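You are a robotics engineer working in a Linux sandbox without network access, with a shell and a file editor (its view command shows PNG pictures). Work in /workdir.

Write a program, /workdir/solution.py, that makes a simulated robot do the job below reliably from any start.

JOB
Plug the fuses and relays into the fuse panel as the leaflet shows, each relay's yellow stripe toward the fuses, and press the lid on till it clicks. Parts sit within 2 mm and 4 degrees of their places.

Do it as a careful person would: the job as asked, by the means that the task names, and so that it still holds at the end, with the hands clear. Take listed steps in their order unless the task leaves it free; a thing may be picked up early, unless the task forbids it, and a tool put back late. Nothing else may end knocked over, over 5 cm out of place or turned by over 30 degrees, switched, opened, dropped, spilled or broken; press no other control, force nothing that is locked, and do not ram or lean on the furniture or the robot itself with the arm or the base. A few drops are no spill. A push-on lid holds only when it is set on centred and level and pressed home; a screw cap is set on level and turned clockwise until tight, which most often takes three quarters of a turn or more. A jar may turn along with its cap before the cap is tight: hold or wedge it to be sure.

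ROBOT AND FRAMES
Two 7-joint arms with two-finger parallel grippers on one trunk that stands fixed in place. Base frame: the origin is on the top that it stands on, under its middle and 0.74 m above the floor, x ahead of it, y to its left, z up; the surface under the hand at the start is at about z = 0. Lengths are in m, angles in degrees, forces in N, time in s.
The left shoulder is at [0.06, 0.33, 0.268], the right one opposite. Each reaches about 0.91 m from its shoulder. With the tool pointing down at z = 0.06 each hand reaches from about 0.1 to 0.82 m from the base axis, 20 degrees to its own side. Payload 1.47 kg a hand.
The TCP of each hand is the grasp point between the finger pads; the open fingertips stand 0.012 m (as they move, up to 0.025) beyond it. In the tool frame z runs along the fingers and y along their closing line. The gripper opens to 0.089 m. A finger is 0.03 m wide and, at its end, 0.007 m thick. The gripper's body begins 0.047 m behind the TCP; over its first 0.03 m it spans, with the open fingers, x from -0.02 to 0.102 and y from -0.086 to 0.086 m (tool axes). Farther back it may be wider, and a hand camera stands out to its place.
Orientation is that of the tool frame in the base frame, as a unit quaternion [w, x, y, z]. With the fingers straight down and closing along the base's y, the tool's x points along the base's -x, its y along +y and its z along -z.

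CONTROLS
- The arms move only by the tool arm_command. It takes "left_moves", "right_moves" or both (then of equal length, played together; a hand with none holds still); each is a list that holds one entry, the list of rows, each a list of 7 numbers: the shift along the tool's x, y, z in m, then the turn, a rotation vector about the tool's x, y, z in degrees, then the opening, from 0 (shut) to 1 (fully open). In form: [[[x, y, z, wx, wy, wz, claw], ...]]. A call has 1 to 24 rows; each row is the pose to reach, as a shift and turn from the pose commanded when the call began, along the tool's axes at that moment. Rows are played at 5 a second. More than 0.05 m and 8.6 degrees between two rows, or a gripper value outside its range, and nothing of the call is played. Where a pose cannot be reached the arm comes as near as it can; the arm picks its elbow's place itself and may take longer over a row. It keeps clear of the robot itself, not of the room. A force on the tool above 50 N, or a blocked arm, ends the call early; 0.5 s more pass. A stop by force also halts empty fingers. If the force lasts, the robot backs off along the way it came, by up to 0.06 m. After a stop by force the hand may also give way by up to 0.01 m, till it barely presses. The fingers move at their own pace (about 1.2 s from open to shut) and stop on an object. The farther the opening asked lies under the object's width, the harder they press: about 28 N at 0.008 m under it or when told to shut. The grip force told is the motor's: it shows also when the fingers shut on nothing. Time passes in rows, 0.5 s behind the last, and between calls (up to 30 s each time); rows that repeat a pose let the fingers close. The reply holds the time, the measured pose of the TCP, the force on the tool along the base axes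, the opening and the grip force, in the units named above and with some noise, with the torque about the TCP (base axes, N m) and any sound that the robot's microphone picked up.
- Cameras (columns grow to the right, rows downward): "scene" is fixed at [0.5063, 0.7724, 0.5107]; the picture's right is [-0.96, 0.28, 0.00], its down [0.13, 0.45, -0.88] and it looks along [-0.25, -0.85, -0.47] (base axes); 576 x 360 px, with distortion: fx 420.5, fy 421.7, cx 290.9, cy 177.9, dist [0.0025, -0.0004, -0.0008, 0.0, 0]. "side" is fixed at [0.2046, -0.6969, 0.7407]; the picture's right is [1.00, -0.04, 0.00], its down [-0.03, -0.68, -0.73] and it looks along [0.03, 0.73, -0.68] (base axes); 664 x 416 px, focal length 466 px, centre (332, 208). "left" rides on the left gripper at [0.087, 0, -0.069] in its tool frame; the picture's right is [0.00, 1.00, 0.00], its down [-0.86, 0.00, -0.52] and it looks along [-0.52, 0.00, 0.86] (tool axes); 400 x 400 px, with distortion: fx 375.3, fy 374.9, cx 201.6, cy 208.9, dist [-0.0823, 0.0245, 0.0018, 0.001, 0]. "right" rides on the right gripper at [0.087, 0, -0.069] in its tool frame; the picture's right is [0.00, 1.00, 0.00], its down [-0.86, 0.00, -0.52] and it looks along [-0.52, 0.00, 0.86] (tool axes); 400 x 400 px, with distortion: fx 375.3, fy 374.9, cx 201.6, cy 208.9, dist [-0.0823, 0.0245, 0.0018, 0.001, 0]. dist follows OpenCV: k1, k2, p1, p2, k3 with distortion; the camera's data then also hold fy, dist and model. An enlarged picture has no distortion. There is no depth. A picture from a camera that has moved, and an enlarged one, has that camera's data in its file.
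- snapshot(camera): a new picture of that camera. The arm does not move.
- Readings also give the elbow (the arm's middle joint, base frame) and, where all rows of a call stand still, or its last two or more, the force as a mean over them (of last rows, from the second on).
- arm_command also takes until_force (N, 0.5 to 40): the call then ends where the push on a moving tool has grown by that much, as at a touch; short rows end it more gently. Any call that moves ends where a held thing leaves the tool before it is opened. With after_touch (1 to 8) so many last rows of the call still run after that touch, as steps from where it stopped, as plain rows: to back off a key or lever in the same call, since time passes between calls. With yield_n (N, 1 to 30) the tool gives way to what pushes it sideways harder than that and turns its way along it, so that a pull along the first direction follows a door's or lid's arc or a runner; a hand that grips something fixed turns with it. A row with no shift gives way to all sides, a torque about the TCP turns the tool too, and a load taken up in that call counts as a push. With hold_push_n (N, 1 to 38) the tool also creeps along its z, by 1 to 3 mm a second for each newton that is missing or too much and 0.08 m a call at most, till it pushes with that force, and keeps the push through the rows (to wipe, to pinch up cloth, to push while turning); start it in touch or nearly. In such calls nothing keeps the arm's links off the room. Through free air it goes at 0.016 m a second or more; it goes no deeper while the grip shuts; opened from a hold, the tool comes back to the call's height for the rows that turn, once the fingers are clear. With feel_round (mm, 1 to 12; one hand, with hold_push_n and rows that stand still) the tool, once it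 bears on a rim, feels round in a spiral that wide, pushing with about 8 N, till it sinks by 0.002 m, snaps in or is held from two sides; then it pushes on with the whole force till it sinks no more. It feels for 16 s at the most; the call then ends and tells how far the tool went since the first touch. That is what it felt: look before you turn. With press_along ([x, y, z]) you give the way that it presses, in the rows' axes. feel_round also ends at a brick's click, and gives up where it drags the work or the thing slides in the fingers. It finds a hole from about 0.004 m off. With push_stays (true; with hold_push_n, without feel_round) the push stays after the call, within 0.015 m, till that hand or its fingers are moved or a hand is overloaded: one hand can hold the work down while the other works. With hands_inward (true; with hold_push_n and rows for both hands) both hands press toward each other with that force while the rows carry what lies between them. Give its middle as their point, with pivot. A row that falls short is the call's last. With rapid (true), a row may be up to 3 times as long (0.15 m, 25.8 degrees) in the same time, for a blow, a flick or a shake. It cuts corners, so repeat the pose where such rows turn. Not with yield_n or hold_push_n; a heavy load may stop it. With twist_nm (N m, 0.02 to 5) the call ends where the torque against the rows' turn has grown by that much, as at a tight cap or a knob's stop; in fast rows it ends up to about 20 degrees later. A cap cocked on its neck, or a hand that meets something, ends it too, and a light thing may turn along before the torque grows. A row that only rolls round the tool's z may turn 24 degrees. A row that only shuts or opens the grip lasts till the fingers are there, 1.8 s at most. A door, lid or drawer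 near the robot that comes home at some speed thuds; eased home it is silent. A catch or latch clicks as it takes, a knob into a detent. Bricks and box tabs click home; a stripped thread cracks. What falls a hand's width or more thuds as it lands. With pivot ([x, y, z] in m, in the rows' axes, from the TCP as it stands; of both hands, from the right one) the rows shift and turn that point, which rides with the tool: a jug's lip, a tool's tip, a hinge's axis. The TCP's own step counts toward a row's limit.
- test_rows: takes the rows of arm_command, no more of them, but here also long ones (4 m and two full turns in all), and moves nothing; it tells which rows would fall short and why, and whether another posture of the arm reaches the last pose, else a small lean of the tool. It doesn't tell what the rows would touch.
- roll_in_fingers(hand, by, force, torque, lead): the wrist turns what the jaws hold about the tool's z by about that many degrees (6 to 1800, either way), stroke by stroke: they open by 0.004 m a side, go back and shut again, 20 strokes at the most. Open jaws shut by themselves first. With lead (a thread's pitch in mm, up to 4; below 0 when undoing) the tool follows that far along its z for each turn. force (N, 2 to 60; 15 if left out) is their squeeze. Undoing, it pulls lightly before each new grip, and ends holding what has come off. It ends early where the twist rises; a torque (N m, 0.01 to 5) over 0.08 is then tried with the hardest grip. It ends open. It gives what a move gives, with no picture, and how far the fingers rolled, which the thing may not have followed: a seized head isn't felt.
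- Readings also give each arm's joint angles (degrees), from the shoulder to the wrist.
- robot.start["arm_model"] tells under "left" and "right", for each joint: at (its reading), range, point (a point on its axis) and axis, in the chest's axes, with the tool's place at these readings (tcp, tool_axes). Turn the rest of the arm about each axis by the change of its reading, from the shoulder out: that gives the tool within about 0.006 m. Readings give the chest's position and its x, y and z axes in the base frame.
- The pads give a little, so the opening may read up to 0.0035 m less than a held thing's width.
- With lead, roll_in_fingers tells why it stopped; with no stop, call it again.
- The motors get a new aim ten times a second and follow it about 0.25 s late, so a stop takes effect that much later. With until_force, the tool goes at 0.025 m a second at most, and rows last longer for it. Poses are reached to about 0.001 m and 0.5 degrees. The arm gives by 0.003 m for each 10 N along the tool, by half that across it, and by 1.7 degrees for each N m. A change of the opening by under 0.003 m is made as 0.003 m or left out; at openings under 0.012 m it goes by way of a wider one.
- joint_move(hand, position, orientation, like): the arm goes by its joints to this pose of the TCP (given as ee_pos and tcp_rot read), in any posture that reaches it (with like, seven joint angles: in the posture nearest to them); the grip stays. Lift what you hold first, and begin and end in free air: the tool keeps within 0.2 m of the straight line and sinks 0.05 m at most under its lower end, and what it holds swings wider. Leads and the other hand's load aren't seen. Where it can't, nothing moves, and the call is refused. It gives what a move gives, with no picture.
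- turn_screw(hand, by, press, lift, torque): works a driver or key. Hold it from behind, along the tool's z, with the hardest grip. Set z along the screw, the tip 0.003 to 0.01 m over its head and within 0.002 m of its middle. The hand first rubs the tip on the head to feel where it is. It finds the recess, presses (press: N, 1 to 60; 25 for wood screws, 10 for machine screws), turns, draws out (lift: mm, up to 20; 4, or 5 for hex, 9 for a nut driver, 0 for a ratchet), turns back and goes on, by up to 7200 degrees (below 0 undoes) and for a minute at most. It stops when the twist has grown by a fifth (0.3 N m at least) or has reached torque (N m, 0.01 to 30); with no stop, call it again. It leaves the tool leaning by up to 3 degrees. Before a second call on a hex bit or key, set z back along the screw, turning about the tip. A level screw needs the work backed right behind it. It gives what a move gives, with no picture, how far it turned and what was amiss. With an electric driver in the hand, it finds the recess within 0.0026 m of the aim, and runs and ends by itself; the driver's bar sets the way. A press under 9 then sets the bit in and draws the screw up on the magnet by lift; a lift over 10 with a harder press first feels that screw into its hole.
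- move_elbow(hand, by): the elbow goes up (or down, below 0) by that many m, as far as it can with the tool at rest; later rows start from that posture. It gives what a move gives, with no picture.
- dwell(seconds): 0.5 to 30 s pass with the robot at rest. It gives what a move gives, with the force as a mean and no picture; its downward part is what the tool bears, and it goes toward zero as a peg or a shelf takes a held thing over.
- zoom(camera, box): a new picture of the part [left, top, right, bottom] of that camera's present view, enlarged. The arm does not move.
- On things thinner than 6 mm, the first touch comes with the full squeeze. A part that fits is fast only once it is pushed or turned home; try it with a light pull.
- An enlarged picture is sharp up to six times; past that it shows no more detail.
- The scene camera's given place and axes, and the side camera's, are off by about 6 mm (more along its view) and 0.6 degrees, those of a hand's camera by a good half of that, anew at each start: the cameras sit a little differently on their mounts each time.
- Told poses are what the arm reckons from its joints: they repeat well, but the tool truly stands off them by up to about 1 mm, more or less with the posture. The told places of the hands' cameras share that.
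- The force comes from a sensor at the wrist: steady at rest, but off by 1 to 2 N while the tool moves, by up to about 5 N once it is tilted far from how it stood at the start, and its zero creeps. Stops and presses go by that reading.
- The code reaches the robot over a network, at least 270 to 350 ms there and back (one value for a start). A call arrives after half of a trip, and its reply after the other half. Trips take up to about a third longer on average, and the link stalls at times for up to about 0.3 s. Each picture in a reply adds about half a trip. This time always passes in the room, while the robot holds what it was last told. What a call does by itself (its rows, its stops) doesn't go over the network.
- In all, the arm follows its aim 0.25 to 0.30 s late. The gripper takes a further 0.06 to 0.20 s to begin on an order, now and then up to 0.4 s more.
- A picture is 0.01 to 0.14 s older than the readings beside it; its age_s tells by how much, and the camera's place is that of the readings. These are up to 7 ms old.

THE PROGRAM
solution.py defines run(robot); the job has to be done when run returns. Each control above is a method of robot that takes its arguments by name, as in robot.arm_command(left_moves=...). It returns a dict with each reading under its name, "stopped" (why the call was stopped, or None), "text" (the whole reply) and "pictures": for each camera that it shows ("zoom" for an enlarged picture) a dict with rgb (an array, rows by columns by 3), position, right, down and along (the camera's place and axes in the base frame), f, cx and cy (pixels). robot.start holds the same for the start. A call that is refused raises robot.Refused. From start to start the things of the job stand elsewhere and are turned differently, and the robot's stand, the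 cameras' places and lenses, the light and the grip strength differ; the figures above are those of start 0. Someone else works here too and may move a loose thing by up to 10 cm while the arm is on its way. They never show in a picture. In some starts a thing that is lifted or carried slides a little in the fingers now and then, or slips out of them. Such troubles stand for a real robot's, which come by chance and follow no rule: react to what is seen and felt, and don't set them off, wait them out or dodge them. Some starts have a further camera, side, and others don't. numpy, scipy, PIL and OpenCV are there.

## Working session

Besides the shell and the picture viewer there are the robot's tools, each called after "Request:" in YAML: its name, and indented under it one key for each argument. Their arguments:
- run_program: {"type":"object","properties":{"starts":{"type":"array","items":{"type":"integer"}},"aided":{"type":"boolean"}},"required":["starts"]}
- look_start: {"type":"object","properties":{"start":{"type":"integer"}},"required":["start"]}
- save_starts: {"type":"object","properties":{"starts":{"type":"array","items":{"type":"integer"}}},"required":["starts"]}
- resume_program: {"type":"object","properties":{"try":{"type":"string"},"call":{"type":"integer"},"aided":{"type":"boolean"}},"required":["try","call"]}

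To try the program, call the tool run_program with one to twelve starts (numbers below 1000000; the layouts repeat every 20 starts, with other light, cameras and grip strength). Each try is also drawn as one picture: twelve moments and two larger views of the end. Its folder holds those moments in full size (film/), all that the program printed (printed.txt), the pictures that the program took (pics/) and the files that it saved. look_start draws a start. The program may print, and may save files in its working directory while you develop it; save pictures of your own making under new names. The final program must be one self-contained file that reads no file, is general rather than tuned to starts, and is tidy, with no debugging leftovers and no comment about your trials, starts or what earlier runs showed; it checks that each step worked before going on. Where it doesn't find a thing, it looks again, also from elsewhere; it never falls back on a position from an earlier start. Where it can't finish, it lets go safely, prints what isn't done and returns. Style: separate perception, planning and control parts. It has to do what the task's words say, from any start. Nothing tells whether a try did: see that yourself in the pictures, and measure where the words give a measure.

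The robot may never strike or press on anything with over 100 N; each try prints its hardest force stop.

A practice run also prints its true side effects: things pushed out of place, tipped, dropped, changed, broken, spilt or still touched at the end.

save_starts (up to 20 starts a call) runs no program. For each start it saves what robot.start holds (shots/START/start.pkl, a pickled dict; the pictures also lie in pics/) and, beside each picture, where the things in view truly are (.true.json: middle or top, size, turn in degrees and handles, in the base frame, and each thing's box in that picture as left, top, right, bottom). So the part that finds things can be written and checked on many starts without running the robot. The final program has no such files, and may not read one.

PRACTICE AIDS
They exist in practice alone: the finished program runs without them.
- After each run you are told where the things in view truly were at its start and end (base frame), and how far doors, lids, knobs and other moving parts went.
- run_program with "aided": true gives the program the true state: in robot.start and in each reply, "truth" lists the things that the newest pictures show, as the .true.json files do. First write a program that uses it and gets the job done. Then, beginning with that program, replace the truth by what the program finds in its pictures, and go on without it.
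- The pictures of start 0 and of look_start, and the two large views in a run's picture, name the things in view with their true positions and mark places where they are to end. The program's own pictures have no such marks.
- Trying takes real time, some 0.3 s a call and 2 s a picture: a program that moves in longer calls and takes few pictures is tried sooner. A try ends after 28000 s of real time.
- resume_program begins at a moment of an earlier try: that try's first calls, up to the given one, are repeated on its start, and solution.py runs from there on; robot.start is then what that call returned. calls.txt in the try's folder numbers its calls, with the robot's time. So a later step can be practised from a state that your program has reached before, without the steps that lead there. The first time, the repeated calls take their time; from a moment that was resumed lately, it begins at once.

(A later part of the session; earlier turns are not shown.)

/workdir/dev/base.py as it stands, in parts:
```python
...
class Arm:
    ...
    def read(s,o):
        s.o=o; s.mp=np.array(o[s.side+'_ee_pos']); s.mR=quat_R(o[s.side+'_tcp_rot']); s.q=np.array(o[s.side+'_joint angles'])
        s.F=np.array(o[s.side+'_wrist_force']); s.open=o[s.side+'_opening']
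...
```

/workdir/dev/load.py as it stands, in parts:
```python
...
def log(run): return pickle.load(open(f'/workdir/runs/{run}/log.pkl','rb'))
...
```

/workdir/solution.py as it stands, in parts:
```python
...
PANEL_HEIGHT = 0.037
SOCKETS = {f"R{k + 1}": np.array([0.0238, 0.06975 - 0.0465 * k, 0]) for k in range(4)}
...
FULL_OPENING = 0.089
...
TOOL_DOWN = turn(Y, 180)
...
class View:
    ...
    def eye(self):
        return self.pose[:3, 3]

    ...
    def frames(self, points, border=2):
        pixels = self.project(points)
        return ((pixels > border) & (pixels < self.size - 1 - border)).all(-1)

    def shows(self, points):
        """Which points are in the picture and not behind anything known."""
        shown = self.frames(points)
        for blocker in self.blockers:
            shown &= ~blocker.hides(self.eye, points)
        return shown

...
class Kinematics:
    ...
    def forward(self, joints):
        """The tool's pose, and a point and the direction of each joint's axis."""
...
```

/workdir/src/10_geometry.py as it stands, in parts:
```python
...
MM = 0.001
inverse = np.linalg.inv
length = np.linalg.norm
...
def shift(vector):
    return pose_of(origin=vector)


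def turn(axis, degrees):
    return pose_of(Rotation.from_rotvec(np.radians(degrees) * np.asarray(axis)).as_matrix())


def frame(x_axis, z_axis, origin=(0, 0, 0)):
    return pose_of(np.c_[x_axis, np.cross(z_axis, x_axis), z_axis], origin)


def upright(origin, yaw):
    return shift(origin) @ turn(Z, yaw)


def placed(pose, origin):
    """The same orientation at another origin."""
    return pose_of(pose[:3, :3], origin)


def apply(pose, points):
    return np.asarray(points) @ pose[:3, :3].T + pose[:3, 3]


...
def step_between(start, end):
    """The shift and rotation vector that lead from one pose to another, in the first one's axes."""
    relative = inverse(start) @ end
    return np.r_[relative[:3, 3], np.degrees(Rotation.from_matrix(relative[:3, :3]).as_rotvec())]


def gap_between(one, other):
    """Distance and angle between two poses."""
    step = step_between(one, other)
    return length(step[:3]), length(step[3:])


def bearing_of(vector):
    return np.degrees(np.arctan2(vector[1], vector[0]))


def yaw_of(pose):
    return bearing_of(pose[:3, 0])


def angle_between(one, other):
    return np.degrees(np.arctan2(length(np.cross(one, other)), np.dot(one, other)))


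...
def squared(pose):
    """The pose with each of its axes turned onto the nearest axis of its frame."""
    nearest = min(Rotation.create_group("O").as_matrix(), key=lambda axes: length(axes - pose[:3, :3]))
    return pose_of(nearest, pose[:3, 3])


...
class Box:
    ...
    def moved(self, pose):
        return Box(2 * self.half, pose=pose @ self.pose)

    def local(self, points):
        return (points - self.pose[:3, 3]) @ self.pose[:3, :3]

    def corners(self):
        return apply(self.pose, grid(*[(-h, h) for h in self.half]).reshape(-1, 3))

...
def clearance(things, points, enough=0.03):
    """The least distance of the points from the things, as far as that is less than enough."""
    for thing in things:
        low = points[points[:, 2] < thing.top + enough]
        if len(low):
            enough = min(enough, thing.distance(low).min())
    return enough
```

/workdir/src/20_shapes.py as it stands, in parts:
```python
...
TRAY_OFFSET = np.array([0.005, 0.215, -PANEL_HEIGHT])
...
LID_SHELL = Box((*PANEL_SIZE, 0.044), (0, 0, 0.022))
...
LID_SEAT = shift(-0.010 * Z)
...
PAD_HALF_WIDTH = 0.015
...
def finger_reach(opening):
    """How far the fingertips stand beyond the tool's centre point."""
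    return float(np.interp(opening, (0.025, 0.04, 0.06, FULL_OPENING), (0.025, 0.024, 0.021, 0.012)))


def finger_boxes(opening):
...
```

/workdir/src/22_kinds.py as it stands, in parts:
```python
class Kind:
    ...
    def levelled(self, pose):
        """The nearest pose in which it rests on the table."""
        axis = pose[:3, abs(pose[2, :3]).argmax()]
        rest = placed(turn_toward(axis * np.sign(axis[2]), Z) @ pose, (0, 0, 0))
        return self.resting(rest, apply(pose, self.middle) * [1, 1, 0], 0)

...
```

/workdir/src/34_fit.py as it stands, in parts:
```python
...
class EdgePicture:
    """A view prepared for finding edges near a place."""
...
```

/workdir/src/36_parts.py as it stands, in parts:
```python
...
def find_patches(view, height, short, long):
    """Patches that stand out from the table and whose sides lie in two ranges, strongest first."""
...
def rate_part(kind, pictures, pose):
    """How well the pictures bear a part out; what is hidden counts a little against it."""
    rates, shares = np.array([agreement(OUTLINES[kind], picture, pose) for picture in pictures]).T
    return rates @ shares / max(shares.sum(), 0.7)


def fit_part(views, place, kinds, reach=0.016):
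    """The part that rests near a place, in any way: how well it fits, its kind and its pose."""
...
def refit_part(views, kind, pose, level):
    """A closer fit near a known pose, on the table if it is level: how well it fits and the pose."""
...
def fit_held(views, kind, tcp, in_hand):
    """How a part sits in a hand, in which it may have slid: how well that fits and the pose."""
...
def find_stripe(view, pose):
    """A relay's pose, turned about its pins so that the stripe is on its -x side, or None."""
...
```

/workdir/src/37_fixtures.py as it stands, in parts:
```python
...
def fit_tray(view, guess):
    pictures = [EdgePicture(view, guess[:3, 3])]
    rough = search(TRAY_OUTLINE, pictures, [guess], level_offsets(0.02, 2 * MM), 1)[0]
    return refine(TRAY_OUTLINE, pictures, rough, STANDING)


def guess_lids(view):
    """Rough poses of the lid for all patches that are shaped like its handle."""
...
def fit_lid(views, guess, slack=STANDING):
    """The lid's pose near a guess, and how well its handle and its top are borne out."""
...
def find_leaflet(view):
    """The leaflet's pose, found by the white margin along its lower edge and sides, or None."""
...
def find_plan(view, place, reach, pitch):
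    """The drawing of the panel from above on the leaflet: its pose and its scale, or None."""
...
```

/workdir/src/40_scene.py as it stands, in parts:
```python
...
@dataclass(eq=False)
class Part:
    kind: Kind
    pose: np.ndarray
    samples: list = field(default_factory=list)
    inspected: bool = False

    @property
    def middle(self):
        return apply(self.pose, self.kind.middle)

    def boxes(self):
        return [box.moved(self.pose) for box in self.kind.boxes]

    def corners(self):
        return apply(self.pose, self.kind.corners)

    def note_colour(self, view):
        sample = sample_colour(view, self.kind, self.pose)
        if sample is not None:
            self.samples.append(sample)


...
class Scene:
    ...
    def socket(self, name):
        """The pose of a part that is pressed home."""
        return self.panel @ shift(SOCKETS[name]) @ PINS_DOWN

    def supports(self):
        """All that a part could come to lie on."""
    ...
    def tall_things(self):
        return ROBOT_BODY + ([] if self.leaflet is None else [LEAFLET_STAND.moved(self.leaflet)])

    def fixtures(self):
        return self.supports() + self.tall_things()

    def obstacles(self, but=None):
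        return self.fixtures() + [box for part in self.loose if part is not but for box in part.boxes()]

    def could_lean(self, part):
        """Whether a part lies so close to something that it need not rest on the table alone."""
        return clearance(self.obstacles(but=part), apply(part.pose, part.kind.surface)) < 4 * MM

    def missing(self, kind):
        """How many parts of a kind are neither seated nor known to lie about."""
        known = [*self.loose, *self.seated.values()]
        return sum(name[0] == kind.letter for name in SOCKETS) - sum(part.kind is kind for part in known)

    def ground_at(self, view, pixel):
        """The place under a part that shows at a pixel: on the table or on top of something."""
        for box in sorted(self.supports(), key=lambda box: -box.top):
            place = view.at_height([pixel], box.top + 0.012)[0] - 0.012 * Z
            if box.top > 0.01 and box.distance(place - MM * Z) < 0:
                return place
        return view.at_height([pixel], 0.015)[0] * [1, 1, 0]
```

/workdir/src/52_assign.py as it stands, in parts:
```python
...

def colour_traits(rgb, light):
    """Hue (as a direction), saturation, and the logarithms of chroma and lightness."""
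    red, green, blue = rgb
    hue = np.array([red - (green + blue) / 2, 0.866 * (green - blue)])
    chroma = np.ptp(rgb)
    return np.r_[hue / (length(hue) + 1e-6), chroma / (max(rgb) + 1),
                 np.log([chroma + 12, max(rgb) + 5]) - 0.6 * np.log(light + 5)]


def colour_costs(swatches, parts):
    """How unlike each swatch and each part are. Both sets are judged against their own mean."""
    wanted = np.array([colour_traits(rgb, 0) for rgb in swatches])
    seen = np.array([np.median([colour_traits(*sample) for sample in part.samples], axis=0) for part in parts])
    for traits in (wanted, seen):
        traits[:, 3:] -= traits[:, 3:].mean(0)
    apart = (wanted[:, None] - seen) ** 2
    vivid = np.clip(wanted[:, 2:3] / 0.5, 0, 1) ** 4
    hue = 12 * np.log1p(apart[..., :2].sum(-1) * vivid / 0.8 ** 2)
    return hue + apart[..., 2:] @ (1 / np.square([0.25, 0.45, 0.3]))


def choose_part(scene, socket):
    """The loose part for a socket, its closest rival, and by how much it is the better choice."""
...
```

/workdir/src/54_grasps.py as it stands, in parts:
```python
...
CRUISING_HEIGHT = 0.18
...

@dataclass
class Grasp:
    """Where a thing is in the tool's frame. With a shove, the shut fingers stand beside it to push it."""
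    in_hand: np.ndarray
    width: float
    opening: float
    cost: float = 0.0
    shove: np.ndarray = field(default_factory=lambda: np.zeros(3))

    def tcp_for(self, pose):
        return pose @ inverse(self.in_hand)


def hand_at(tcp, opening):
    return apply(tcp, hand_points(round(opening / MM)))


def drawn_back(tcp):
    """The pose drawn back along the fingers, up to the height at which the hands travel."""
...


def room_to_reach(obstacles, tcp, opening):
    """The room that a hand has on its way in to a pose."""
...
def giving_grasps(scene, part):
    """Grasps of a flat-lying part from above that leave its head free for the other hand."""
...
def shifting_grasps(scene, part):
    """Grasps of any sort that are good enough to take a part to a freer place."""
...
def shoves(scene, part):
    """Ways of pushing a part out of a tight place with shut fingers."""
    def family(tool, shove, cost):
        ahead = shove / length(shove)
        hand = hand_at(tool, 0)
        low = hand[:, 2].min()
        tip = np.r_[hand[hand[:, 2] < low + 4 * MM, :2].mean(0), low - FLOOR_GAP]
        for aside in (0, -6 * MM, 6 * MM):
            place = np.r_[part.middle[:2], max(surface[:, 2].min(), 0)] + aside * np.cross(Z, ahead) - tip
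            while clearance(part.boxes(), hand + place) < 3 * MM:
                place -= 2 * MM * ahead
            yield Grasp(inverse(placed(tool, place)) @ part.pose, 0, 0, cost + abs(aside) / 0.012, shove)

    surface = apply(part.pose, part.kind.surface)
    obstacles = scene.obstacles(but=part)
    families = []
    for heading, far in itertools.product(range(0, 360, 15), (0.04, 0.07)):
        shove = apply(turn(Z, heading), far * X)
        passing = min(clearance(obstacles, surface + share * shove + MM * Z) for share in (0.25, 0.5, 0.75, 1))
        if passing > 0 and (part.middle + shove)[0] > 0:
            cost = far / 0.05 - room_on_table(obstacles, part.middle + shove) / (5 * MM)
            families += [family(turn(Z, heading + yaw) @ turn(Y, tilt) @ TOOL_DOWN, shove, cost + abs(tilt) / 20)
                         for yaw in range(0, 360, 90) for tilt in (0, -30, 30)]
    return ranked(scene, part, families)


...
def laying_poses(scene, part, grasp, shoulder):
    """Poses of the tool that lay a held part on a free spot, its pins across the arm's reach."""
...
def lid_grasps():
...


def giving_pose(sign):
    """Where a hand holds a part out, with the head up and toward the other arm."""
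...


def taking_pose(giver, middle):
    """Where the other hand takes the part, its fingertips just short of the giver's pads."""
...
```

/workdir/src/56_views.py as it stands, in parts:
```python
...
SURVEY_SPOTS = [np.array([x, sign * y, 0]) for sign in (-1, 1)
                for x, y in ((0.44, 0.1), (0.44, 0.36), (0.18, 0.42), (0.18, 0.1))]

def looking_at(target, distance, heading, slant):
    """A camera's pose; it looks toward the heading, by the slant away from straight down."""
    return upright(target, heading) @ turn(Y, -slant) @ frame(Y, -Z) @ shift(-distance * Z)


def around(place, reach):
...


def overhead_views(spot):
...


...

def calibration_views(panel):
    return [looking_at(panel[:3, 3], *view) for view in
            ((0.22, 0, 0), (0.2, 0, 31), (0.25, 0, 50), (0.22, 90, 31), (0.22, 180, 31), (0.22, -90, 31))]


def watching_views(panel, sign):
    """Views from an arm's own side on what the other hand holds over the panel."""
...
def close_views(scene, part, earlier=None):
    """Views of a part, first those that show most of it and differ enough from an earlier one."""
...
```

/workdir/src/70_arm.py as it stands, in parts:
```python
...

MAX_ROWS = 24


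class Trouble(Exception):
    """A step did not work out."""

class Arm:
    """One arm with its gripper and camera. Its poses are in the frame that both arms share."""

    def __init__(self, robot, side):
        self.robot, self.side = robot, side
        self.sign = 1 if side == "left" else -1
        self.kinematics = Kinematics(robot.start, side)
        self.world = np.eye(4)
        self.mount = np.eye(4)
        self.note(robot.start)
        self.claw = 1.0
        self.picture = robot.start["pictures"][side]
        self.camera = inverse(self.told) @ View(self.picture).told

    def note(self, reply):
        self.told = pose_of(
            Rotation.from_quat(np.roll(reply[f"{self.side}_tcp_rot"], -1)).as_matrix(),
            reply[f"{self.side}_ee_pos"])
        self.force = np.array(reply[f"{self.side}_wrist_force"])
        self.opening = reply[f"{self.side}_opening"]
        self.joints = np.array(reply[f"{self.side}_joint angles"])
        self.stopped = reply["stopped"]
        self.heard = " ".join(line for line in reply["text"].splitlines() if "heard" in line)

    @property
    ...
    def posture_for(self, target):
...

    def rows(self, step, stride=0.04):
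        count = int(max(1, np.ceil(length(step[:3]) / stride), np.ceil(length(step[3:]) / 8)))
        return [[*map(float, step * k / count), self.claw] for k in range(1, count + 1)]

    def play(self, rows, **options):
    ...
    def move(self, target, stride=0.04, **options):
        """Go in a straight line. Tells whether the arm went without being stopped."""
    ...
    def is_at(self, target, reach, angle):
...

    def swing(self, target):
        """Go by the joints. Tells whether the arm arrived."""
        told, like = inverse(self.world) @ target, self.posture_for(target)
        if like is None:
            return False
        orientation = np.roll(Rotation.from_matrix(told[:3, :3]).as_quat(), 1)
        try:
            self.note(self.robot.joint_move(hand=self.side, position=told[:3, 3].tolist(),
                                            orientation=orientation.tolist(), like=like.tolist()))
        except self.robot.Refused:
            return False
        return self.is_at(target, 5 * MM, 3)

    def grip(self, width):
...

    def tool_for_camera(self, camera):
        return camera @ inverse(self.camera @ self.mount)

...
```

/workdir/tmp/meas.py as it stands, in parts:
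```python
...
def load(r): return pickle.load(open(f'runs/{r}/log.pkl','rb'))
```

```bash
cd /workdir && sed -i 's/for aside in (0, -6 \* MM, 6 \* MM):/for aside in np.array([0, -5, 5, -10, 10]) * MM:/; s/(part.middle + shove)\[0\] > 0:/(part.middle + shove)[0] > min(0.06, part.middle[0]):/' src/54_grasps.py && python3 - <<'E'
p='src/70_arm.py'; s=open(p).read()
s=s.replace('''MAX_ROWS = 24
''','''MAX_ROWS = 24
GIVE_PER_NEWTON = 0.3 * MM
''')
s=s.replace('''        self.claw = 1.0
''','''        self.claw = 1.0
        self.load = None
        self.watching = None
''')
s=s.replace('''    def rows(self, step''','''    def reaches(self, target):
        return all(self.posture_for(pose) is not None for pose in (target, drawn_back(target)))

    def rows(self, step''')
s=s.replace('''    def swing(self, target):
        """Go by the joints. Tells whether the arm arrived."""
        told, like = inverse(self.world) @ target, self.posture_for(target)
        if like is None:
            return False
''','''    def feel_to(self, target, force):
        """Go slowly in a straight line until something is touched. Tells how much way is left."""
        self.move(target, stride=5 * MM, until_force=force)
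        return gap_between(self.tcp, target)[0]

    def nudge(self, vector):
        self.play(self.rows(np.r_[vector @ self.tcp[:3, :3], 0, 0, 0], 5 * MM))

    def press(self, force):
        """Press along the fingers, giving way sideways. Tells whether something snapped."""
        self.play(self.rows(np.zeros(6)) * 9, hold_push_n=force, yield_n=2)
        return self.snapped

    def ease_off(self, unloaded):
        """Draw back until the force on the tool is about as it was without a load."""
        for _ in range(4):
            push = self.force[2] - unloaded[2]
            if push < 2.5:
                break
            self.nudge(push * GIVE_PER_NEWTON * Z)

    def swing(self, target, obstacles=()):
        """Go by the joints if that keeps the hand off the obstacles. Tells whether it arrived."""
        told, like = inverse(self.world) @ target, self.posture_for(target)
        if like is None:
            return False
        for share in np.linspace(0, 1, 16)[1:-1]:
            tcp = self.world @ self.kinematics.forward(self.joints + share * (like - self.joints))[0]
            if clearance(obstacles, hand_at(tcp, self.opening)) < 0.025:
                return False
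''')
s=s.replace('''        self.heard = " ".join(line for line in reply["text"].splitlines() if "heard" in line)
''','''        heard = " ".join(line for line in reply["text"].splitlines() if line.startswith("heard"))
        self.snapped = "snap" in heard or "click" in heard
''')
s=s.replace('''    def tool_for_camera(''','''    def check_load(self):
        """Raise trouble if the fingers have lost what they held."""
        if self.opening < 0.6 * self.load.grasp.width:
            load, self.load = self.load, None
            raise Trouble(f"the {load.name} is not in the {self.side} hand")

    def tool_for_camera(''')
s=s.replace('''class Arm:''','''@dataclass
class Load:
    """What a hand holds: a part, or else the lid."""
    grasp: Grasp
    part: Part = None

    @property
    def name(self):
        return "lid" if self.part is None else self.part.kind.name


class Arm:''')
open(p,'w').write(s)
E
cat > src/72_cell.py <<'E'
# --------------------------------------------------------------------------------------------------
# Control: both arms in the scene
# --------------------------------------------------------------------------------------------------


class Cell:
    """The two arms and the scene that they move through."""

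    def __init__(self, robot):
        self.scene = Scene()
        self.arms = [Arm(robot, side) for side in ("left", "right")]

    def other(self, arm):
        return self.arms[arm is self.arms[0]]

    def arms_for(self, place):
        """Both arms, first the one that has the place at a better distance."""
        return sorted(self.arms, key=lambda arm: abs(length((place - arm.kinematics.shoulder)[:2]) - 0.33))

    def travel(self, arm, target):
        """Draw back, swing over and come in along the fingers. Tells whether the arm arrived."""
        over = drawn_back(target)
        if not arm.reaches(target):
            return False
        if not arm.is_at(drawn_back(arm.tcp), 5 * MM, 1):
            arm.move(drawn_back(arm.tcp))
        if not arm.is_at(over, 2 * MM, 1) and not arm.swing(over, self.scene.fixtures()):
            hub = shift((0.3, 0.24 * arm.sign, 0.3)) @ TOOL_DOWN
            if not (arm.swing(hub) and arm.swing(over)):
                return False
        if not arm.is_at(target, 2 * MM, 1):
            arm.move(target)
        return arm.is_at(target, 3 * MM, 2)

    def go(self, arm, target):
        if not self.travel(arm, target):
            raise Trouble(f"the {arm.side} arm found no way")

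    def park(self, arm):
        place = upright((0.24, 0.54 * arm.sign, 0.32), -70 * arm.sign) @ TOOL_DOWN
        if not arm.is_at(place, 0.02, 10):
            self.go(arm, place)

    def aim(self, arm, cameras):
        """Take a hand's camera to the first of these poses that works out. Tells whether one did."""
        self.park(self.other(arm))
        if arm.claw < 1 and arm.load is None:
            arm.move(drawn_back(arm.tcp))
            arm.grip(FULL_OPENING)
        tools = (arm.tool_for_camera(camera) for camera in cameras)
        return any(clearance(self.scene.fixtures(), hand_at(tool, FULL_OPENING)) > 0.02 and self.travel(arm, tool)
                   for tool in tools)

    def aim_either(self, cameras):
        """The arm whose camera could be taken to one of these poses, or None."""
        for camera in cameras:
            for arm in self.arms_for(camera[:3, 3]):
                if arm.reaches(arm.tool_for_camera(camera)) and self.aim(arm, [camera]):
                    return arm
        return None

    def look(self, arm, points=None):
        """A picture that knows which fixtures and fingers may be in its way."""
        view = arm.look(points)
        view.blockers = self.scene.fixtures() + [
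            box.moved(hand.tcp) for hand in self.arms for box in finger_boxes(hand.opening)]
        return view
E
cat > src/74_scout.py <<'E'
# --------------------------------------------------------------------------------------------------
# Control: looking round
# --------------------------------------------------------------------------------------------------

SURE_FIT = 0.72
FAIR_FIT = 0.55
CLEAR_CHOICE = 5


class Scout:
    """Takes the cameras to where they are needed and keeps the scene up to date."""

    def __init__(self, cell):
        self.cell, self.scene = cell, cell.scene

    def get_bearings(self):
        self.find_panel()
        self.calibrate()
        self.find_trays()
        self.read_leaflet()

    def find_panel(self):
        for spot in ((0.3, -0.04, 0), (0.3, 0.14, 0), (0.3, -0.2, 0), (0.42, 0, 0), (0.2, 0, 0)):
            arm = self.cell.aim_either(overhead_views(spot))
            self.scene.panel = arm and find_panel(self.cell.look(arm))
            if self.scene.panel is not None:
                return
        raise Trouble("the panel was not found")

    def calibrate(self):
        """Calibrate both cameras on the panel, which also puts both arms into one frame."""
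        panels = [self.calibrate_camera(arm) for arm in self.cell.arms]
        self.scene.panel = upright(np.r_[np.mean(panels, 0)[:2, 3], PANEL_HEIGHT], yaw_of(np.mean(panels, 0)))
        for arm, panel in zip(self.cell.arms, panels):
            arm.world = shift(self.scene.panel[:3, 3] - panel[:3, 3])

    def calibrate_camera(self, arm):
        panel, views = self.scene.panel, []
        for swing in (0, 30):
            options = [[camera] for camera in calibration_views(panel, swing)]
            for cameras in options + [watching_views(panel, arm.sign)]:
                if self.cell.aim(arm, cameras):
                    views.append(arm.look(Box((0.085, 0.18, 0), pose=panel).corners()))
            found = calibrate(views, panel)
            if found is not None:
                arm.watching = arm.tcp
                arm.mount = found[0]
                return found[1]
        raise Trouble(f"the {arm.side} camera could not be calibrated")

    def find_trays(self):
        for arm in self.cell.arms:
            guess = self.scene.panel @ shift(TRAY_OFFSET * [1, arm.sign, 1])
            arm = self.cell.aim_either(overhead_views(guess[:3, 3]))
            if arm is not None:
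                guess = fit_tray(arm.look(around(guess[:3, 3], 0.085)), guess)
            self.scene.trays.append(guess)

    def read_leaflet(self):
        for y in self.scene.panel[1, 3] + np.array([-0.04, 0.12, -0.2, 0.28]):
            for distance, slant in ((0.5, 45), (0.46, 35)):
                arm = self.cell.aim_either([looking_at((0.6, y, 0.12), distance, 0, slant)])
                leaflet = arm and find_leaflet(arm.look())
                if leaflet is not None and self.read_plan(leaflet):
                    return
        raise Trouble("the leaflet could not be read")

    def read_plan(self, leaflet):
        """Face the leaflet and read its plan of the panel. Tells whether that worked."""
        middle = apply(leaflet, 0.14 * X)
        arm = self.cell.aim_either([looking_at(middle, far, yaw_of(leaflet), 45) for far in (0.48, 0.42)])
        view = arm and arm.look()
        leaflet = view and find_leaflet(view)
        if leaflet is None:
            return False
        self.scene.leaflet = leaflet
        found = find_plan(view, leaflet @ shift(0.15 * X), (0.17, 0.23), 0.8 * MM)
        if found is not None:
            view = arm.look(Box((0.10, 0.16, 0), pose=found[0]).corners())
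            found = find_plan(view, found[0], (0.04, 0.075), 0.2 * MM)
        self.scene.plan = found and read_plan(view, *found)
        return self.scene.plan is not None

    def survey(self, near):
        """Find what is missing: first from above, then from other sides and on top of things."""
        scene = self.scene
        spots = sorted(SURVEY_SPOTS, key=lambda spot: length(spot - near))
        rounds = [overhead_views] + [functools.partial(slanted_views, heading=heading) for heading in (180, 90, -90)]
        for views in rounds:
            doubtful = []
            for spot in spots:
                if scene.is_complete():
                    return
                arm = self.cell.aim_either(views(spot))
                if arm is not None:
                    view = self.cell.look(arm)
                    if scene.lid is None:
                        self.spot_lid(arm, view)
                    doubtful += self.spot_parts(arm, view, thorough=views is not overhead_views)
            for _, part in sorted(doubtful, key=lambda entry: -entry[0])[:6]:
                if scene.missing(part.kind) and not scene.accounts_for(part.middle):
                    scene.loose.append(part)
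                    self.inspect(part, looks=2)
        if not scene.is_complete():
            raise Trouble("not all parts were found")

    def spot_lid(self, arm, view):
        fits = [fit_lid([view], guess) for guess in guess_lids(view)]
        for pose, score in sorted(fits, key=lambda fit: -fit[1])[:2]:
            if score > 0.38 and self.scene.lid is None:
                pose, score = fit_lid([arm.look(LID_SHELL.moved(pose).corners())], pose)
                if score > FAIR_FIT:
                    self.scene.lid = pose
        view.blockers += self.scene.supports()

    def spot_parts(self, arm, view, thorough):
        """Take a closer look at each unexplained patch. Returns the fits that remain doubtful."""
        scene, doubtful, seen = self.scene, [], 0
        for patch in find_patches(view, 0.015, (0.006, 0.036), (0.014, 0.045)):
            kinds = [kind for kind in (FUSE, RELAY) if scene.missing(kind)]
            if not kinds or seen == 8 or patch.strength < (0.008 if thorough else 0.018):
                break
            place = scene.ground_at(view, patch.pixel)
            if (scene.accounts_for(place) or not in_work_area(place) or (place[2] > 0 and not thorough)
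                    or not view.frames(place + 0.02 * Z, 25) or not view.shows((place + 0.02 * Z)[None])[0]):
                continue
            seen += 1
            close = self.cell.look(arm, around(place + 0.01 * Z, 0.036))
            score, kind, pose = fit_part([close], place, (FUSE, RELAY))
            part = Part(kind, pose)
            if kind not in kinds or scene.accounts_for(part.middle):
                continue
            if score > SURE_FIT:
                scene.loose.append(part)
                self.settle(part, [close])
            elif score > 0.45:
                doubtful.append((score, part))
        return doubtful

    def settle(self, part, views):
        """Take a part to rest on the table where it must do so, or where that fits as well."""
        score = rate_part(part.kind, [EdgePicture(view, part.middle) for view in views], part.pose)
        distance, angle = gap_between(part.pose, part.kind.levelled(part.pose))
        free = not self.scene.could_lean(part)
        part.known = len(views) > 1
        part.level = False
        if (free and distance < 0.012) or (distance < 3 * MM and angle < 6):
            level_score, pose = refit_part(views, part.kind, part.pose, level=True)
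            if level_score > score - (0.1 if free else 0.03):
                part.pose, part.level = pose, True
                part.known |= free
        for view in views:
            part.note_colour(view)

    def inspect(self, part, looks):
        """Fit a part afresh to close views. Tells whether it is there; if not it is forgotten."""
        views = []
        for _ in range(looks):
            arm = self.cell.aim_either(close_views(self.scene, part, *views))
            if arm is not None:
                views.append(self.cell.look(arm, around(part.middle, 0.036)))
        floor = part.middle * [1, 1, 0] + Z * self.scene.floor_under(part.middle)
        score, kind, pose = fit_part(views, floor, (FUSE, RELAY)) if views else (0, None, None)
        if score < FAIR_FIT + 0.08 or kind is not part.kind:
            self.scene.loose.remove(part)
            return False
        part.pose = pose
        self.settle(part, views)
        return True

    def confirm(self, arm, part):
        """Check with the hand over a part that it still lies there, and take its exact place."""
        view = self.cell.look(arm, around(part.middle, 0.033))
        score, pose = refit_part([view], part.kind, part.pose, part.level)
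        if score < FAIR_FIT:
            raise Trouble(f"a {part.kind.name} is not where it was seen")
        part.pose = pose
        part.note_colour(view)

    def choose(self, socket):
        """The part for a socket, with more looks at it and its rival if their colours are close."""
        compared = []
        while True:
            self.survey(self.scene.panel[:3, 3] + 0.1 * X)
            part, rival, margin = choose_part(self.scene, socket)
            doubts = [other for other in self.scene.loose if not other.samples and other.kind is part.kind]
            doubts += [part, rival] if margin < CLEAR_CHOICE else [] if part.known else [part]
            doubts = [other for other in doubts if other not in compared]
            if not doubts or len(compared) > 8:
                return part
            compared.append(doubts[0])
            self.inspect(doubts[0], looks=2)
E
cat > src/76_handling.py <<'E'
# --------------------------------------------------------------------------------------------------
# Control: picking up, laying down and handing over
# --------------------------------------------------------------------------------------------------

HOVER = 0.075


class Handler:
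    """Gets loose parts into a hand that holds them by the head."""

    def __init__(self, cell, scout):
        self.cell, self.scout, self.scene = cell, scout, cell.scene

    def reach_for(self, part, grasps):
        """Bring open fingers down to a part by the first grasp that works out: arm and grasp, or None."""
        choices = ((arm, grasp) for grasp in grasps for arm in self.cell.arms_for(part.middle)
                   if arm.reaches(grasp.tcp_for(part.pose))
                   and arm.reaches(shift(grasp.shove) @ grasp.tcp_for(part.pose)))
        for arm, grasp in itertools.islice(choices, 5):
            self.cell.park(self.cell.other(arm))
            arm.move(drawn_back(arm.tcp))
            arm.grip(grasp.opening)
            if not self.cell.travel(arm, grasp.tcp_for(part.pose) @ shift(-HOVER * Z)):
                continue
            self.scout.confirm(arm, part)
            tcp = grasp.tcp_for(part.pose)
            if room_to_reach(self.scene.obstacles(but=part), tcp, grasp.opening) > 0 and self.come_down(arm, tcp):
                return arm, grasp
        return None

    def come_down(self, arm, tcp):
        """Go in along the fingers by feel. Tells whether the arm could; a touch on the way is trouble."""
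        above = tcp @ shift(-0.05 * Z)
        arm.move(above)
        if not arm.is_at(above, 0.5 * MM, 0.5):
            arm.move(above)
        left = arm.feel_to(tcp, 5)
        touched = bool(arm.stopped)
        if touched and left < 3 * MM:
            arm.nudge(-MM * tcp[:3, 2])
            return True
        if touched:
            raise Trouble("the fingers met something on their way down")
        return arm.is_at(tcp, 2 * MM, 2)

    def pick(self, part, grasps):
        """Take a part up. Returns the arm that holds it, or None if no grasp could be reached."""
        arm, grasp = self.reach_for(part, grasps) or (None, None)
        if arm is not None:
            arm.grip(0)
            grasp.in_hand = inverse(arm.tcp) @ part.pose
            grasp.in_hand[1, 3] -= apply(grasp.in_hand, part.kind.middle)[1]
            arm.load = Load(grasp, part)
            arm.check_load()
            arm.move(drawn_back(arm.tcp), stride=0.025)
            arm.check_load()
        return arm

    def lay_down(self, arm):
        """Lay the held part flat on a free spot."""
        part, grasp = arm.load.part, arm.load.grasp
        self.cell.park(self.cell.other(arm))
        poses = laying_poses(self.scene, part, grasp, arm.kinematics.shoulder)
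        for tcp in itertools.islice(filter(lambda tcp: self.suits(arm, tcp), poses), 4):
            if self.cell.travel(arm, tcp @ shift(-0.045 * Z)):
                arm.check_load()
                arm.feel_to(tcp @ shift(0.5 * MM * Z), 3)
                part.pose = part.kind.levelled(arm.tcp @ grasp.in_hand)
                part.known = False
                self.let_go(arm, grasp.width + 0.016)
                return
        raise Trouble(f"there is no place to lay the {part.kind.name} down")

    def suits(self, arm, tcp):
        """Whether an arm can lay its part down like this, and one can take it up from there."""
        pins = (tcp @ arm.load.grasp.in_hand)[:3, 2]
        again = upright(tcp[:3, 3], bearing_of(-pins)) @ TOOL_DOWN
        return arm.reaches(tcp) and any(all(other.reaches(again @ turn(Z, yaw)) for yaw in (-20, 0, 20))
                                        for other in self.cell.arms)

    def let_go(self, arm, opening):
        arm.grip(opening)
        arm.load = None
        arm.move(drawn_back(arm.tcp))

    def push(self, part):
        """Push a part to a freer place. Tells whether a way to do so was found."""
        arm, grasp = self.reach_for(part, shoves(self.scene, part)) or (None, None)
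        if arm is not None:
            start = arm.tcp
            arm.feel_to(shift(grasp.shove) @ start, 9)
            gone = arm.tcp[:3, 3] - start[:3, 3]
            arm.nudge(-4 * MM * grasp.shove / length(grasp.shove))
            arm.move(drawn_back(arm.tcp))
            part.pose, part.known = shift(gone) @ part.pose, False
        return arm is not None

    def make_room(self, part):
        """Move a part that cannot be taken as it lies, or else one of its neighbours."""
        for mover in sorted(self.scene.loose, key=lambda other: length(other.middle - part.middle))[:3]:
            grasps = shifting_grasps(self.scene, mover)
            arm = self.pick(mover, [grasp for grasp in grasps if grasp.cost < 3.6])
            if arm is None and self.push(mover):
                return
            arm = arm or self.pick(mover, [grasp for grasp in grasps if grasp.cost >= 3.6])
            if arm is not None:
                return self.lay_down(arm)
        raise Trouble(f"a {part.kind.name} is out of reach")

    def fetch(self, socket):
        """Get the part for a socket into a hand, held by its head. Returns that arm."""
        for _ in range(6):
            part = self.scout.choose(socket)
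            giver = self.pick(part, giving_grasps(self.scene, part))
            if giver is None:
                self.make_room(part)
            elif choose_part(self.scene, socket)[0] is not part:
                self.lay_down(giver)
            else:
                return self.hand_over(giver)
        raise Trouble("the part could not be laid ready")

    def hand_over(self, giver):
        taker = self.cell.other(giver)
        part, grasp = giver.load.part, giver.load.grasp
        kind = part.kind
        self.cell.go(giver, giving_pose(giver.sign))
        giver.check_load()
        taker.grip(kind.size[1] + 0.024)
        self.cell.go(taker, taking_pose(giver.tcp, apply(grasp.in_hand, kind.middle)) @ shift(-0.045 * Z))

        view = self.cell.look(taker, kind.body.moved(giver.tcp @ grasp.in_hand).grown(0.016).corners())
        score, grasp.in_hand = fit_held([view], kind, giver.tcp, grasp.in_hand)
        pose = giver.tcp @ grasp.in_hand
        pose = find_stripe(view, pose) if kind is RELAY else pose
        if score < 0.45 or pose is None or not is_takeable(kind, grasp.in_hand):
            raise Trouble(f"the {kind.name} does not sit right for handing over")

        tcp = taking_pose(giver.tcp, apply(grasp.in_hand, kind.middle))
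        taker.move(tcp @ shift(-0.025 * Z))
        if taker.feel_to(tcp, 5) > 3 * MM:
            raise Trouble("the taking hand met something")
        taker.grip(0)
        in_hand = squared(inverse(taker.tcp) @ pose)
        in_hand[:2, 3] = apply(inverse(taker.tcp) @ pose, kind.middle)[0], 0
        taker.load = Load(Grasp(in_hand, kind.size[1], kind.size[1] + 0.012), part)
        taker.check_load()
        giver.grip(grasp.width + 0.016)
        giver.load = None
        giver.move(giver.tcp @ shift(-0.09 * Z))
        return taker
E
cat > src/78_fitting.py <<'E'
# --------------------------------------------------------------------------------------------------
# Control: plugging in and closing the lid
# --------------------------------------------------------------------------------------------------

PRESSING_FORCE = 37
# Where to feel for the way in, in millimetres off the aim.
FEELING_PATTERN = [(0, 0), (1.6, 0), (-1.6, 0), (0, 1.6), (0, -1.6), (1.6, 1.6), (-1.6, -1.6), (1.6, -1.6),
                   (-1.6, 1.6), (3.2, 0), (-3.2, 0)]


class Fitter:
    """Puts what a hand holds onto the panel and presses it home."""

    def __init__(self, cell, handler):
        self.cell, self.handler, self.scene = cell, handler, cell.scene

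    def plug(self, arm, socket):
        part, grasp = arm.load.part, arm.load.grasp
        watcher = self.cell.other(arm)
        watcher.grip(FULL_OPENING)
        self.cell.go(watcher, watcher.watching)
        seats = [self.scene.socket(socket) @ turn(Z, roll) for roll in ((0, 180) if part.kind is FUSE else (0,))]
        seats.sort(key=lambda seat: -grasp.tcp_for(seat)[0, 0] * (seat[0, 3] < 0.26))
        seat = next((seat for seat in seats if self.cell.travel(arm, grasp.tcp_for(shift(0.045 * Z) @ seat))), None)
        if seat is None:
            raise Trouble("the socket is out of reach")
        for pattern in (FEELING_PATTERN[:1], FEELING_PATTERN):
            self.line_up(arm, watcher, shift(0.045 * Z) @ seat)
            unloaded = arm.force
            if self.feel_in(arm, grasp.tcp_for(seat), part.kind.pin_length, pattern):
                break
        else:
            raise Trouble("the pins did not find their slots")
        snapped = arm.snapped or self.press_home(arm, unloaded)
        arm.ease_off(unloaded)
        arm.grip(grasp.width + 6 * MM)
        arm.load = None
        arm.move(shift(0.05 * Z) @ arm.tcp)
        if not snapped:
            snapped = self.press_head(arm, seat @ shift(-part.kind.size[2] * Z))
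        part.pose = seat
        if not snapped:
            raise Trouble(f"the {part.kind.name} did not snap home")
        self.scene.loose.remove(part)
        self.scene.seated[socket] = part

    def line_up(self, arm, watcher, hover):
        """Hold the part over its socket and see from both hands how it sits in the fingers."""
        kind, grasp = arm.load.part.kind, arm.load.grasp
        for _ in range(3):
            arm.settle(grasp.tcp_for(hover))
            arm.check_load()
            box = Box((0.05, 0.04, 0.05), pose=hover).corners()
            views = [self.cell.look(hand, box) for hand in (arm, watcher)]
            score, in_hand = fit_held(views, kind, arm.tcp, grasp.in_hand)
            if score < 0.4:
                continue
            distance, angle = gap_between(in_hand, grasp.in_hand)
            grasp.in_hand = in_hand
            if distance < 3 * MM and angle < 5:
                return
        raise Trouble(f"the {kind.name} could not be made out in the fingers")

    def feel_in(self, arm, home, depth, pattern):
        """Come down lightly on the aim and round it, until the held thing goes part of the way in."""
        for offset in pattern:
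            tcp = shift(np.r_[offset, 0] * MM) @ home
            arm.settle(shift((depth + 3 * MM) * Z) @ tcp)
            arm.check_load()
            arm.feel_to(shift(-MM * Z) @ tcp, 7)
            if arm.snapped or arm.tcp[2, 3] - home[2, 3] < depth - 3 * MM:
                return True
            arm.nudge(6 * MM * Z)
        return False

    def press_home(self, arm, unloaded):
        """Press until it snaps, at last with a little more than the usual force. Tells whether it did."""
        if arm.press(22) or arm.press(PRESSING_FORCE):
            return True
        arm.nudge(-(45 - arm.force[2] + unloaded[2]) * GIVE_PER_NEWTON * Z)
        return arm.snapped

    def press_head(self, arm, head):
        """Press a part that stands in its socket with the shut fingertips. Tells whether it snapped."""
        arm.grip(0)
        tcp = placed(arm.tcp, head[:3, 3] + finger_reach(0) * Z)
        arm.settle(shift(0.02 * Z) @ tcp)
        unloaded = arm.force
        arm.feel_to(shift(-2 * MM * Z) @ tcp, 7)
        snapped = arm.snapped or self.press_home(arm, unloaded)
        home = arm.tcp[2, 3] - tcp[2, 3] < 1.2 * MM
        arm.ease_off(unloaded)
        arm.move(shift(0.04 * Z) @ arm.tcp)
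        return snapped or home

    def take_lid(self):
        """Grip the lid by its handle and lift it. Returns the arm."""
        scene, cell = self.scene, self.cell
        seat = scene.panel @ LID_SEAT
        for arm, grasp in itertools.product(cell.arms_for(scene.lid[:3, 3]), lid_grasps()):
            tcp = grasp.tcp_for(scene.lid)
            if not (arm.reaches(grasp.tcp_for(seat)) and arm.reaches(tcp)
                    and room_to_reach(scene.tall_things(), tcp, grasp.opening) > 5 * MM):
                continue
            cell.park(cell.other(arm))
            if cell.travel(arm, tcp @ shift(-0.11 * Z)):
                break
        else:
            raise Trouble("the lid is out of reach")
        scene.lid, score = fit_lid([self.look_past_lid(arm, scene.lid)], scene.lid)
        if score < 0.45:
            raise Trouble("the lid is not where it was seen")
        arm.grip(grasp.opening)
        if not self.handler.come_down(arm, grasp.tcp_for(scene.lid)):
            raise Trouble("the lid is out of reach")
        arm.grip(0)
        grasp.in_hand = inverse(arm.tcp) @ scene.lid
        grasp.in_hand[1, 3] = 0
        arm.load = Load(grasp)
        arm.check_load()
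        return arm

    def look_past_lid(self, arm, lid):
        """A picture of the lid, which must not count as being in its own way."""
        view = arm.look(LID_SHELL.moved(lid).corners())
        view.blockers = [box.moved(hand.tcp) for hand in self.cell.arms for box in finger_boxes(hand.opening)]
        return view

    def close_lid(self):
        arm = self.take_lid()
        grasp = arm.load.grasp
        home = grasp.tcp_for(self.scene.panel @ LID_SEAT)
        high = home[2, 3] + 0.045
        for tcp in (arm.tcp, home):
            arm.move(placed(tcp, np.r_[tcp[:2, 3], high]), stride=0.02)
            arm.check_load()
        unloaded = arm.force
        if not self.feel_in(arm, home, 0.0085, FEELING_PATTERN):
            raise Trouble("the lid did not go onto the panel")
        snapped = arm.snapped or self.press_home(arm, unloaded)
        arm.ease_off(unloaded)
        if not snapped:
            raise Trouble("the lid did not click")
        self.handler.let_go(arm, grasp.opening)

    def put_lid_back(self, arm):
        """Stand the held lid where it was taken from."""
        tcp = arm.load.grasp.tcp_for(self.scene.lid)
        high = max(arm.tcp[2, 3], tcp[2, 3] + 0.075)
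        for pose in (arm.tcp, tcp):
            arm.move(placed(pose, np.r_[pose[:2, 3], high]), stride=0.02)
        arm.feel_to(shift(-5 * MM * Z) @ tcp, 4)
        self.handler.let_go(arm, 0.034)
E
cat > src/80_job.py <<'E'
# --------------------------------------------------------------------------------------------------
# The job
# --------------------------------------------------------------------------------------------------

ATTEMPTS = 7


class Job:
    def __init__(self, robot):
        self.cell = Cell(robot)
        self.scene = self.cell.scene
        self.scout = Scout(self.cell)
        self.handler = Handler(self.cell, self.scout)
        self.fitter = Fitter(self.cell, self.handler)
        self.left_to_do = [*SOCKETS, "lid"]

    def do(self):
        for arm in self.cell.arms:
            self.cell.park(arm)
        self.scout.get_bearings()
        while self.left_to_do:
            self.persist(self.left_to_do[0])
            self.left_to_do.pop(0)

    def persist(self, step):
        """Do one step; after trouble, empty the hands and start it again with a new look round."""
        for _ in range(ATTEMPTS):
            try:
                self.empty_hands()
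                if step in SOCKETS:
                    return self.fitter.plug(self.handler.fetch(step), step)
                self.scout.survey(self.scene.panel[:3, 3] + 0.1 * X)
                return self.fitter.close_lid()
            except Trouble as trouble:
                print(f"{step}: {trouble}")
                self.recover()
        raise Trouble(f"{step} failed {ATTEMPTS} times")

    def recover(self):
        try:
            self.empty_hands()
        except Trouble as trouble:
            print(trouble)
        self.scene.loose.clear()
        if not any(arm.load and arm.load.part is None for arm in self.cell.arms):
            self.scene.lid = None

    def empty_hands(self):
        """Draw the empty hands back and put down what the others hold."""
        for arm in sorted(self.cell.arms, key=lambda arm: arm.load is not None):
            if arm.load is None:
                if arm.tcp[2, 3] < CRUISING_HEIGHT - 0.01 or self.cell.other(arm).load is not None:
                    arm.move(arm.tcp @ shift(-0.05 * Z))
            elif arm.load.part is None:
                self.fitter.put_lid_back(arm)
            else:
                self.handler.lay_down(arm)

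    def stand_clear(self):
        self.recover()
        for arm in self.cell.arms:
            try:
                self.cell.park(arm)
            except Trouble as trouble:
                print(trouble)


def run(robot):
    job = Job(robot)
    try:
        job.do()
    except (Trouble, robot.Refused) as trouble:
        print(f"Giving up: {trouble}. Not done: {', '.join(job.left_to_do)}.")
    job.stand_clear()
E
python3 - <<'E'
p='src/40_scene.py'; s=open(p).read()
s=s.replace('''class Part:
    kind: Kind
    pose: np.ndarray
    samples: list = field(default_factory=list)
    inspected: bool = False
''','''class Part:
    """A fuse or a relay: level if it rests on the table alone, known if its pose is sure."""
    kind: Kind
    pose: np.ndarray
    samples: list = field(default_factory=list)
    level: bool = False
    known: bool = False
''')
s=s.replace('''    def ground_at(''','''    def is_complete(self):
        return self.lid is not None and not self.missing(FUSE) and not self.missing(RELAY)

    def accounts_for(self, place):
        """Whether a known part is at a place."""
        return any(length((part.middle - place)[:2]) < 0.022 for part in [*self.loose, *self.seated.values()])

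    def floor_under(self, place):
        return max([0] + [box.top for box in self.supports()
                          if 0.01 < box.top < place[2] and box.distance(np.r_[place[:2], box.top]) < MM])

    def ground_at(''')
open(p,'w').write(s)
p='src/10_geometry.py'; s=open(p).read()
s=s.replace('''    def local(self''','''    def grown(self, margin):
        return Box(2 * (self.half + margin), pose=self.pose)

    def local(self''')
open(p,'w').write(s)
p='src/56_views.py'; s=open(p).read()
s=s.replace('''def calibration_views(panel):
    return [looking_at(panel[:3, 3], *view) for view in
''','''def calibration_views(panel, swing):
    return [looking_at(panel[:3, 3], distance, heading + swing, slant) for distance, heading, slant in
''')
s=s.replace('''def looking_at(''','''def in_work_area(place):
    return -0.04 < place[0] < 0.66 and abs(place[1]) < 0.62


def looking_at(''',1)
open(p,'w').write(s)
p='src/54_grasps.py'; s=open(p).read()
s+='''

def is_takeable(kind, in_hand):
    """Whether a part sits in the giving hand straight enough, and with enough of its head free."""
    head = apply(in_hand, -kind.size[2] * Z)
    return angle_between(in_hand[:3, 2], X) < 18 and head[0] < -PAD_HALF_WIDTH - 7 * MM
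'''
open(p,'w').write(s)
p='src/52_assign.py'; s=open(p).read()
s=s.replace('''    seen = np.array([np.median([colour_traits(*sample) for sample in part.samples], axis=0) for part in parts])
''','''    seen = np.array([np.median([colour_traits(*sample) for sample in part.samples or [UNKNOWN_COLOUR]], axis=0)
                     for part in parts])
''').replace('''

def colour_traits''','''
UNKNOWN_COLOUR = (np.full(3, 128), 100)


def colour_traits''',1)
open(p,'w').write(s)
E
cat > dev/hook.py <<'E'
import pickle, time, traceback
_run=run
LOG=[]; _ctx=[]; _state={}
def _fmt(a):
    if isinstance(a,Part): return f'{a.kind.name}@{np.round(a.middle*1000).astype(int).tolist()}'
    if isinstance(a,Arm): return a.side
    if isinstance(a,Kind): return a.name
    if isinstance(a,Grasp): return 'G(c%.1f w%.0f o%.0f)'%(a.cost,a.width*1e3,a.opening*1e3)
    if isinstance(a,View): return 'v%d'%getattr(a,'no',-1)
    if isinstance(a,np.ndarray) and a.shape==(4,4): s=step_between(np.eye(4),a); return f'P{np.round(s[:3]*1000,1).tolist()}{np.round(s[3:],1).tolist()}'
    if isinstance(a,np.ndarray): return str(np.round(a,3).tolist()) if a.size<5 else 'arr'
    if isinstance(a,(list,tuple)): return '['+','.join(map(_fmt,a))+']' if len(a)<4 else f'[{len(a)}]'
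    if isinstance(a,float): return '%.4g'%a
    if isinstance(a,(Scene,Scout,Cell,Handler,Fitter,Job)): return '.'
    return str(a)
_out=open('trace.txt','w')
def _say(s): _out.write('%4d %6.1f '%(_state.get('n',0),_state.get('t',0))+'  '*len(_ctx)+s+'\n'); _out.flush()
def _wrap(owner,name,enter=True):
    f=owner[name] if isinstance(owner,dict) else getattr(owner,name)
    def g(*a,**k):
        head=f'{name}({", ".join(x for x in map(_fmt,a) if x!=".")})'
        if enter: _say(head)
        _ctx.append(name)
        try: r=f(*a,**k)
        except Trouble as e: _ctx.pop(); _say(f'!! {name}: {e}'); raise
        _ctx.pop()
        if not enter: _say(head+' = '+_fmt(r))
        elif r is not None: _say('= '+_fmt(r))
        return r
    if isinstance(owner,dict): owner[name]=g
    else: setattr(owner,name,g)
for _n in 'find_panel calibrate find_trays read_leaflet survey inspect confirm choose'.split(): _wrap(Scout,_n)
for _n in 'reach_for come_down pick lay_down push make_room fetch hand_over'.split(): _wrap(Handler,_n)
for _n in 'plug line_up feel_in press_home press_head take_lid close_lid put_lid_back'.split(): _wrap(Fitter,_n)
for _n in 'persist recover'.split(): _wrap(Job,_n)
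for _n in 'fit_part refit_part fit_held find_stripe choose_part fit_lid'.split(): _wrap(globals(),_n,False)
_look=Arm.look
def _look2(s,points=None):
    v=_look(s,points); v.no=len(LOG)
    LOG.append(dict(tag='%d %s'%(v.no,_ctx[-1] if _ctx else ''),side=s.side,rgb=v.rgb,told=v.told,pose=v.pose.copy(),focal=v.focal,centre=v.centre,distortion=v.distortion,tcp=s.tcp,opening=s.opening,ctx=list(_ctx),hands=[(a.tcp,a.opening) for a in _state['arms']]))
    _say(f'picture {v.no} {s.side}'+(' zoom' if points is not None else '')); return v
Arm.look=_look2
_init=Job.__init__
def _init2(s,robot): _init(s,robot); _state['arms']=s.cell.arms; _state['job']=s
Job.__init__=_init2
def run(robot):
    def spy(name):
        f=getattr(robot,name)
        def g(**k):
            side=k.get('hand') or ('left' if 'left_moves' in k else 'right')
            try: o=f(**k)
            except robot.Refused as e: _state['n']=_state.get('n',0)+1; _say(f'~ {name} {side} REFUSED {str(e)[:110]}'); raise
            _state['n']=_state.get('n',0)+1
            if name in('arm_command','joint_move'):
                _state['t']=o['time_s']
                extra=[l[:130] for l in o['text'].splitlines() if not l.startswith(('time','left_','right_','chest','head'))]
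                opts={x:y for x,y in k.items() if x in('until_force','hold_push_n')}
                _say(f'~ {name[0]} {side} {np.round(np.array(o[side+"_ee_pos"])*1000,1).tolist()} F{o[side+"_wrist_force"]} o{o[side+"_opening"]*1000:.1f} {opts or ""} {extra or ""}')
            return o
        setattr(robot,name,g)
    for n in('arm_command','joint_move','snapshot','zoom'): spy(n)
    t0=time.process_time()
    try: _run(robot)
    except Exception: traceback.print_exc(limit=-3)
    job=_state['job']
    print('left',job.left_to_do,'calls',_state['n'],'pics',len(LOG),'t',_state['t'],'cpu %.0f'%(time.process_time()-t0))
    for l in LOG: l['rgb']=cv2.imencode('.png',l['rgb'])[1]
    pickle.dump(dict(log=LOG,panel=job.scene.panel,trays=job.scene.trays,leaflet=job.scene.leaflet,plan=job.scene.plan,seated={k:p.samples for k,p in job.scene.seated.items()}),open('log.pkl','wb'))
E
cat >> dev/load.py <<'E'
def last(start): return sorted(glob.glob(f'/workdir/runs/*_start{start}'))[-1]
def log2(start):
    D=pickle.load(open((last(start) if isinstance(start,int) else '/workdir/runs/'+start)+'/log.pkl','rb'))
    for l in D['log']: l['rgb']=cv2.imdecode(l['rgb'],1)
    return D
E
./mk.sh dev/hook.py; python3 -m pyflakes solution.py 2>/dev/null | head
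```

```text
2188 solution.py
```

```bash
cd /workdir && wc -l src/*.py dev/hook.py
```

```text
  176 src/10_geometry.py
   69 src/20_shapes.py
   42 src/22_kinds.py
   93 src/30_view.py
   94 src/32_panel.py
  147 src/34_fit.py
  133 src/36_parts.py
   93 src/37_fixtures.py
   91 src/40_scene.py
   57 src/50_kinematics.py
   46 src/52_assign.py
  201 src/54_grasps.py
   51 src/56_views.py
  159 src/70_arm.py
   67 src/72_cell.py
  192 src/74_scout.py
  151 src/76_handling.py
  153 src/78_fitting.py
   74 src/80_job.py
   68 dev/hook.py
 2157 total
```

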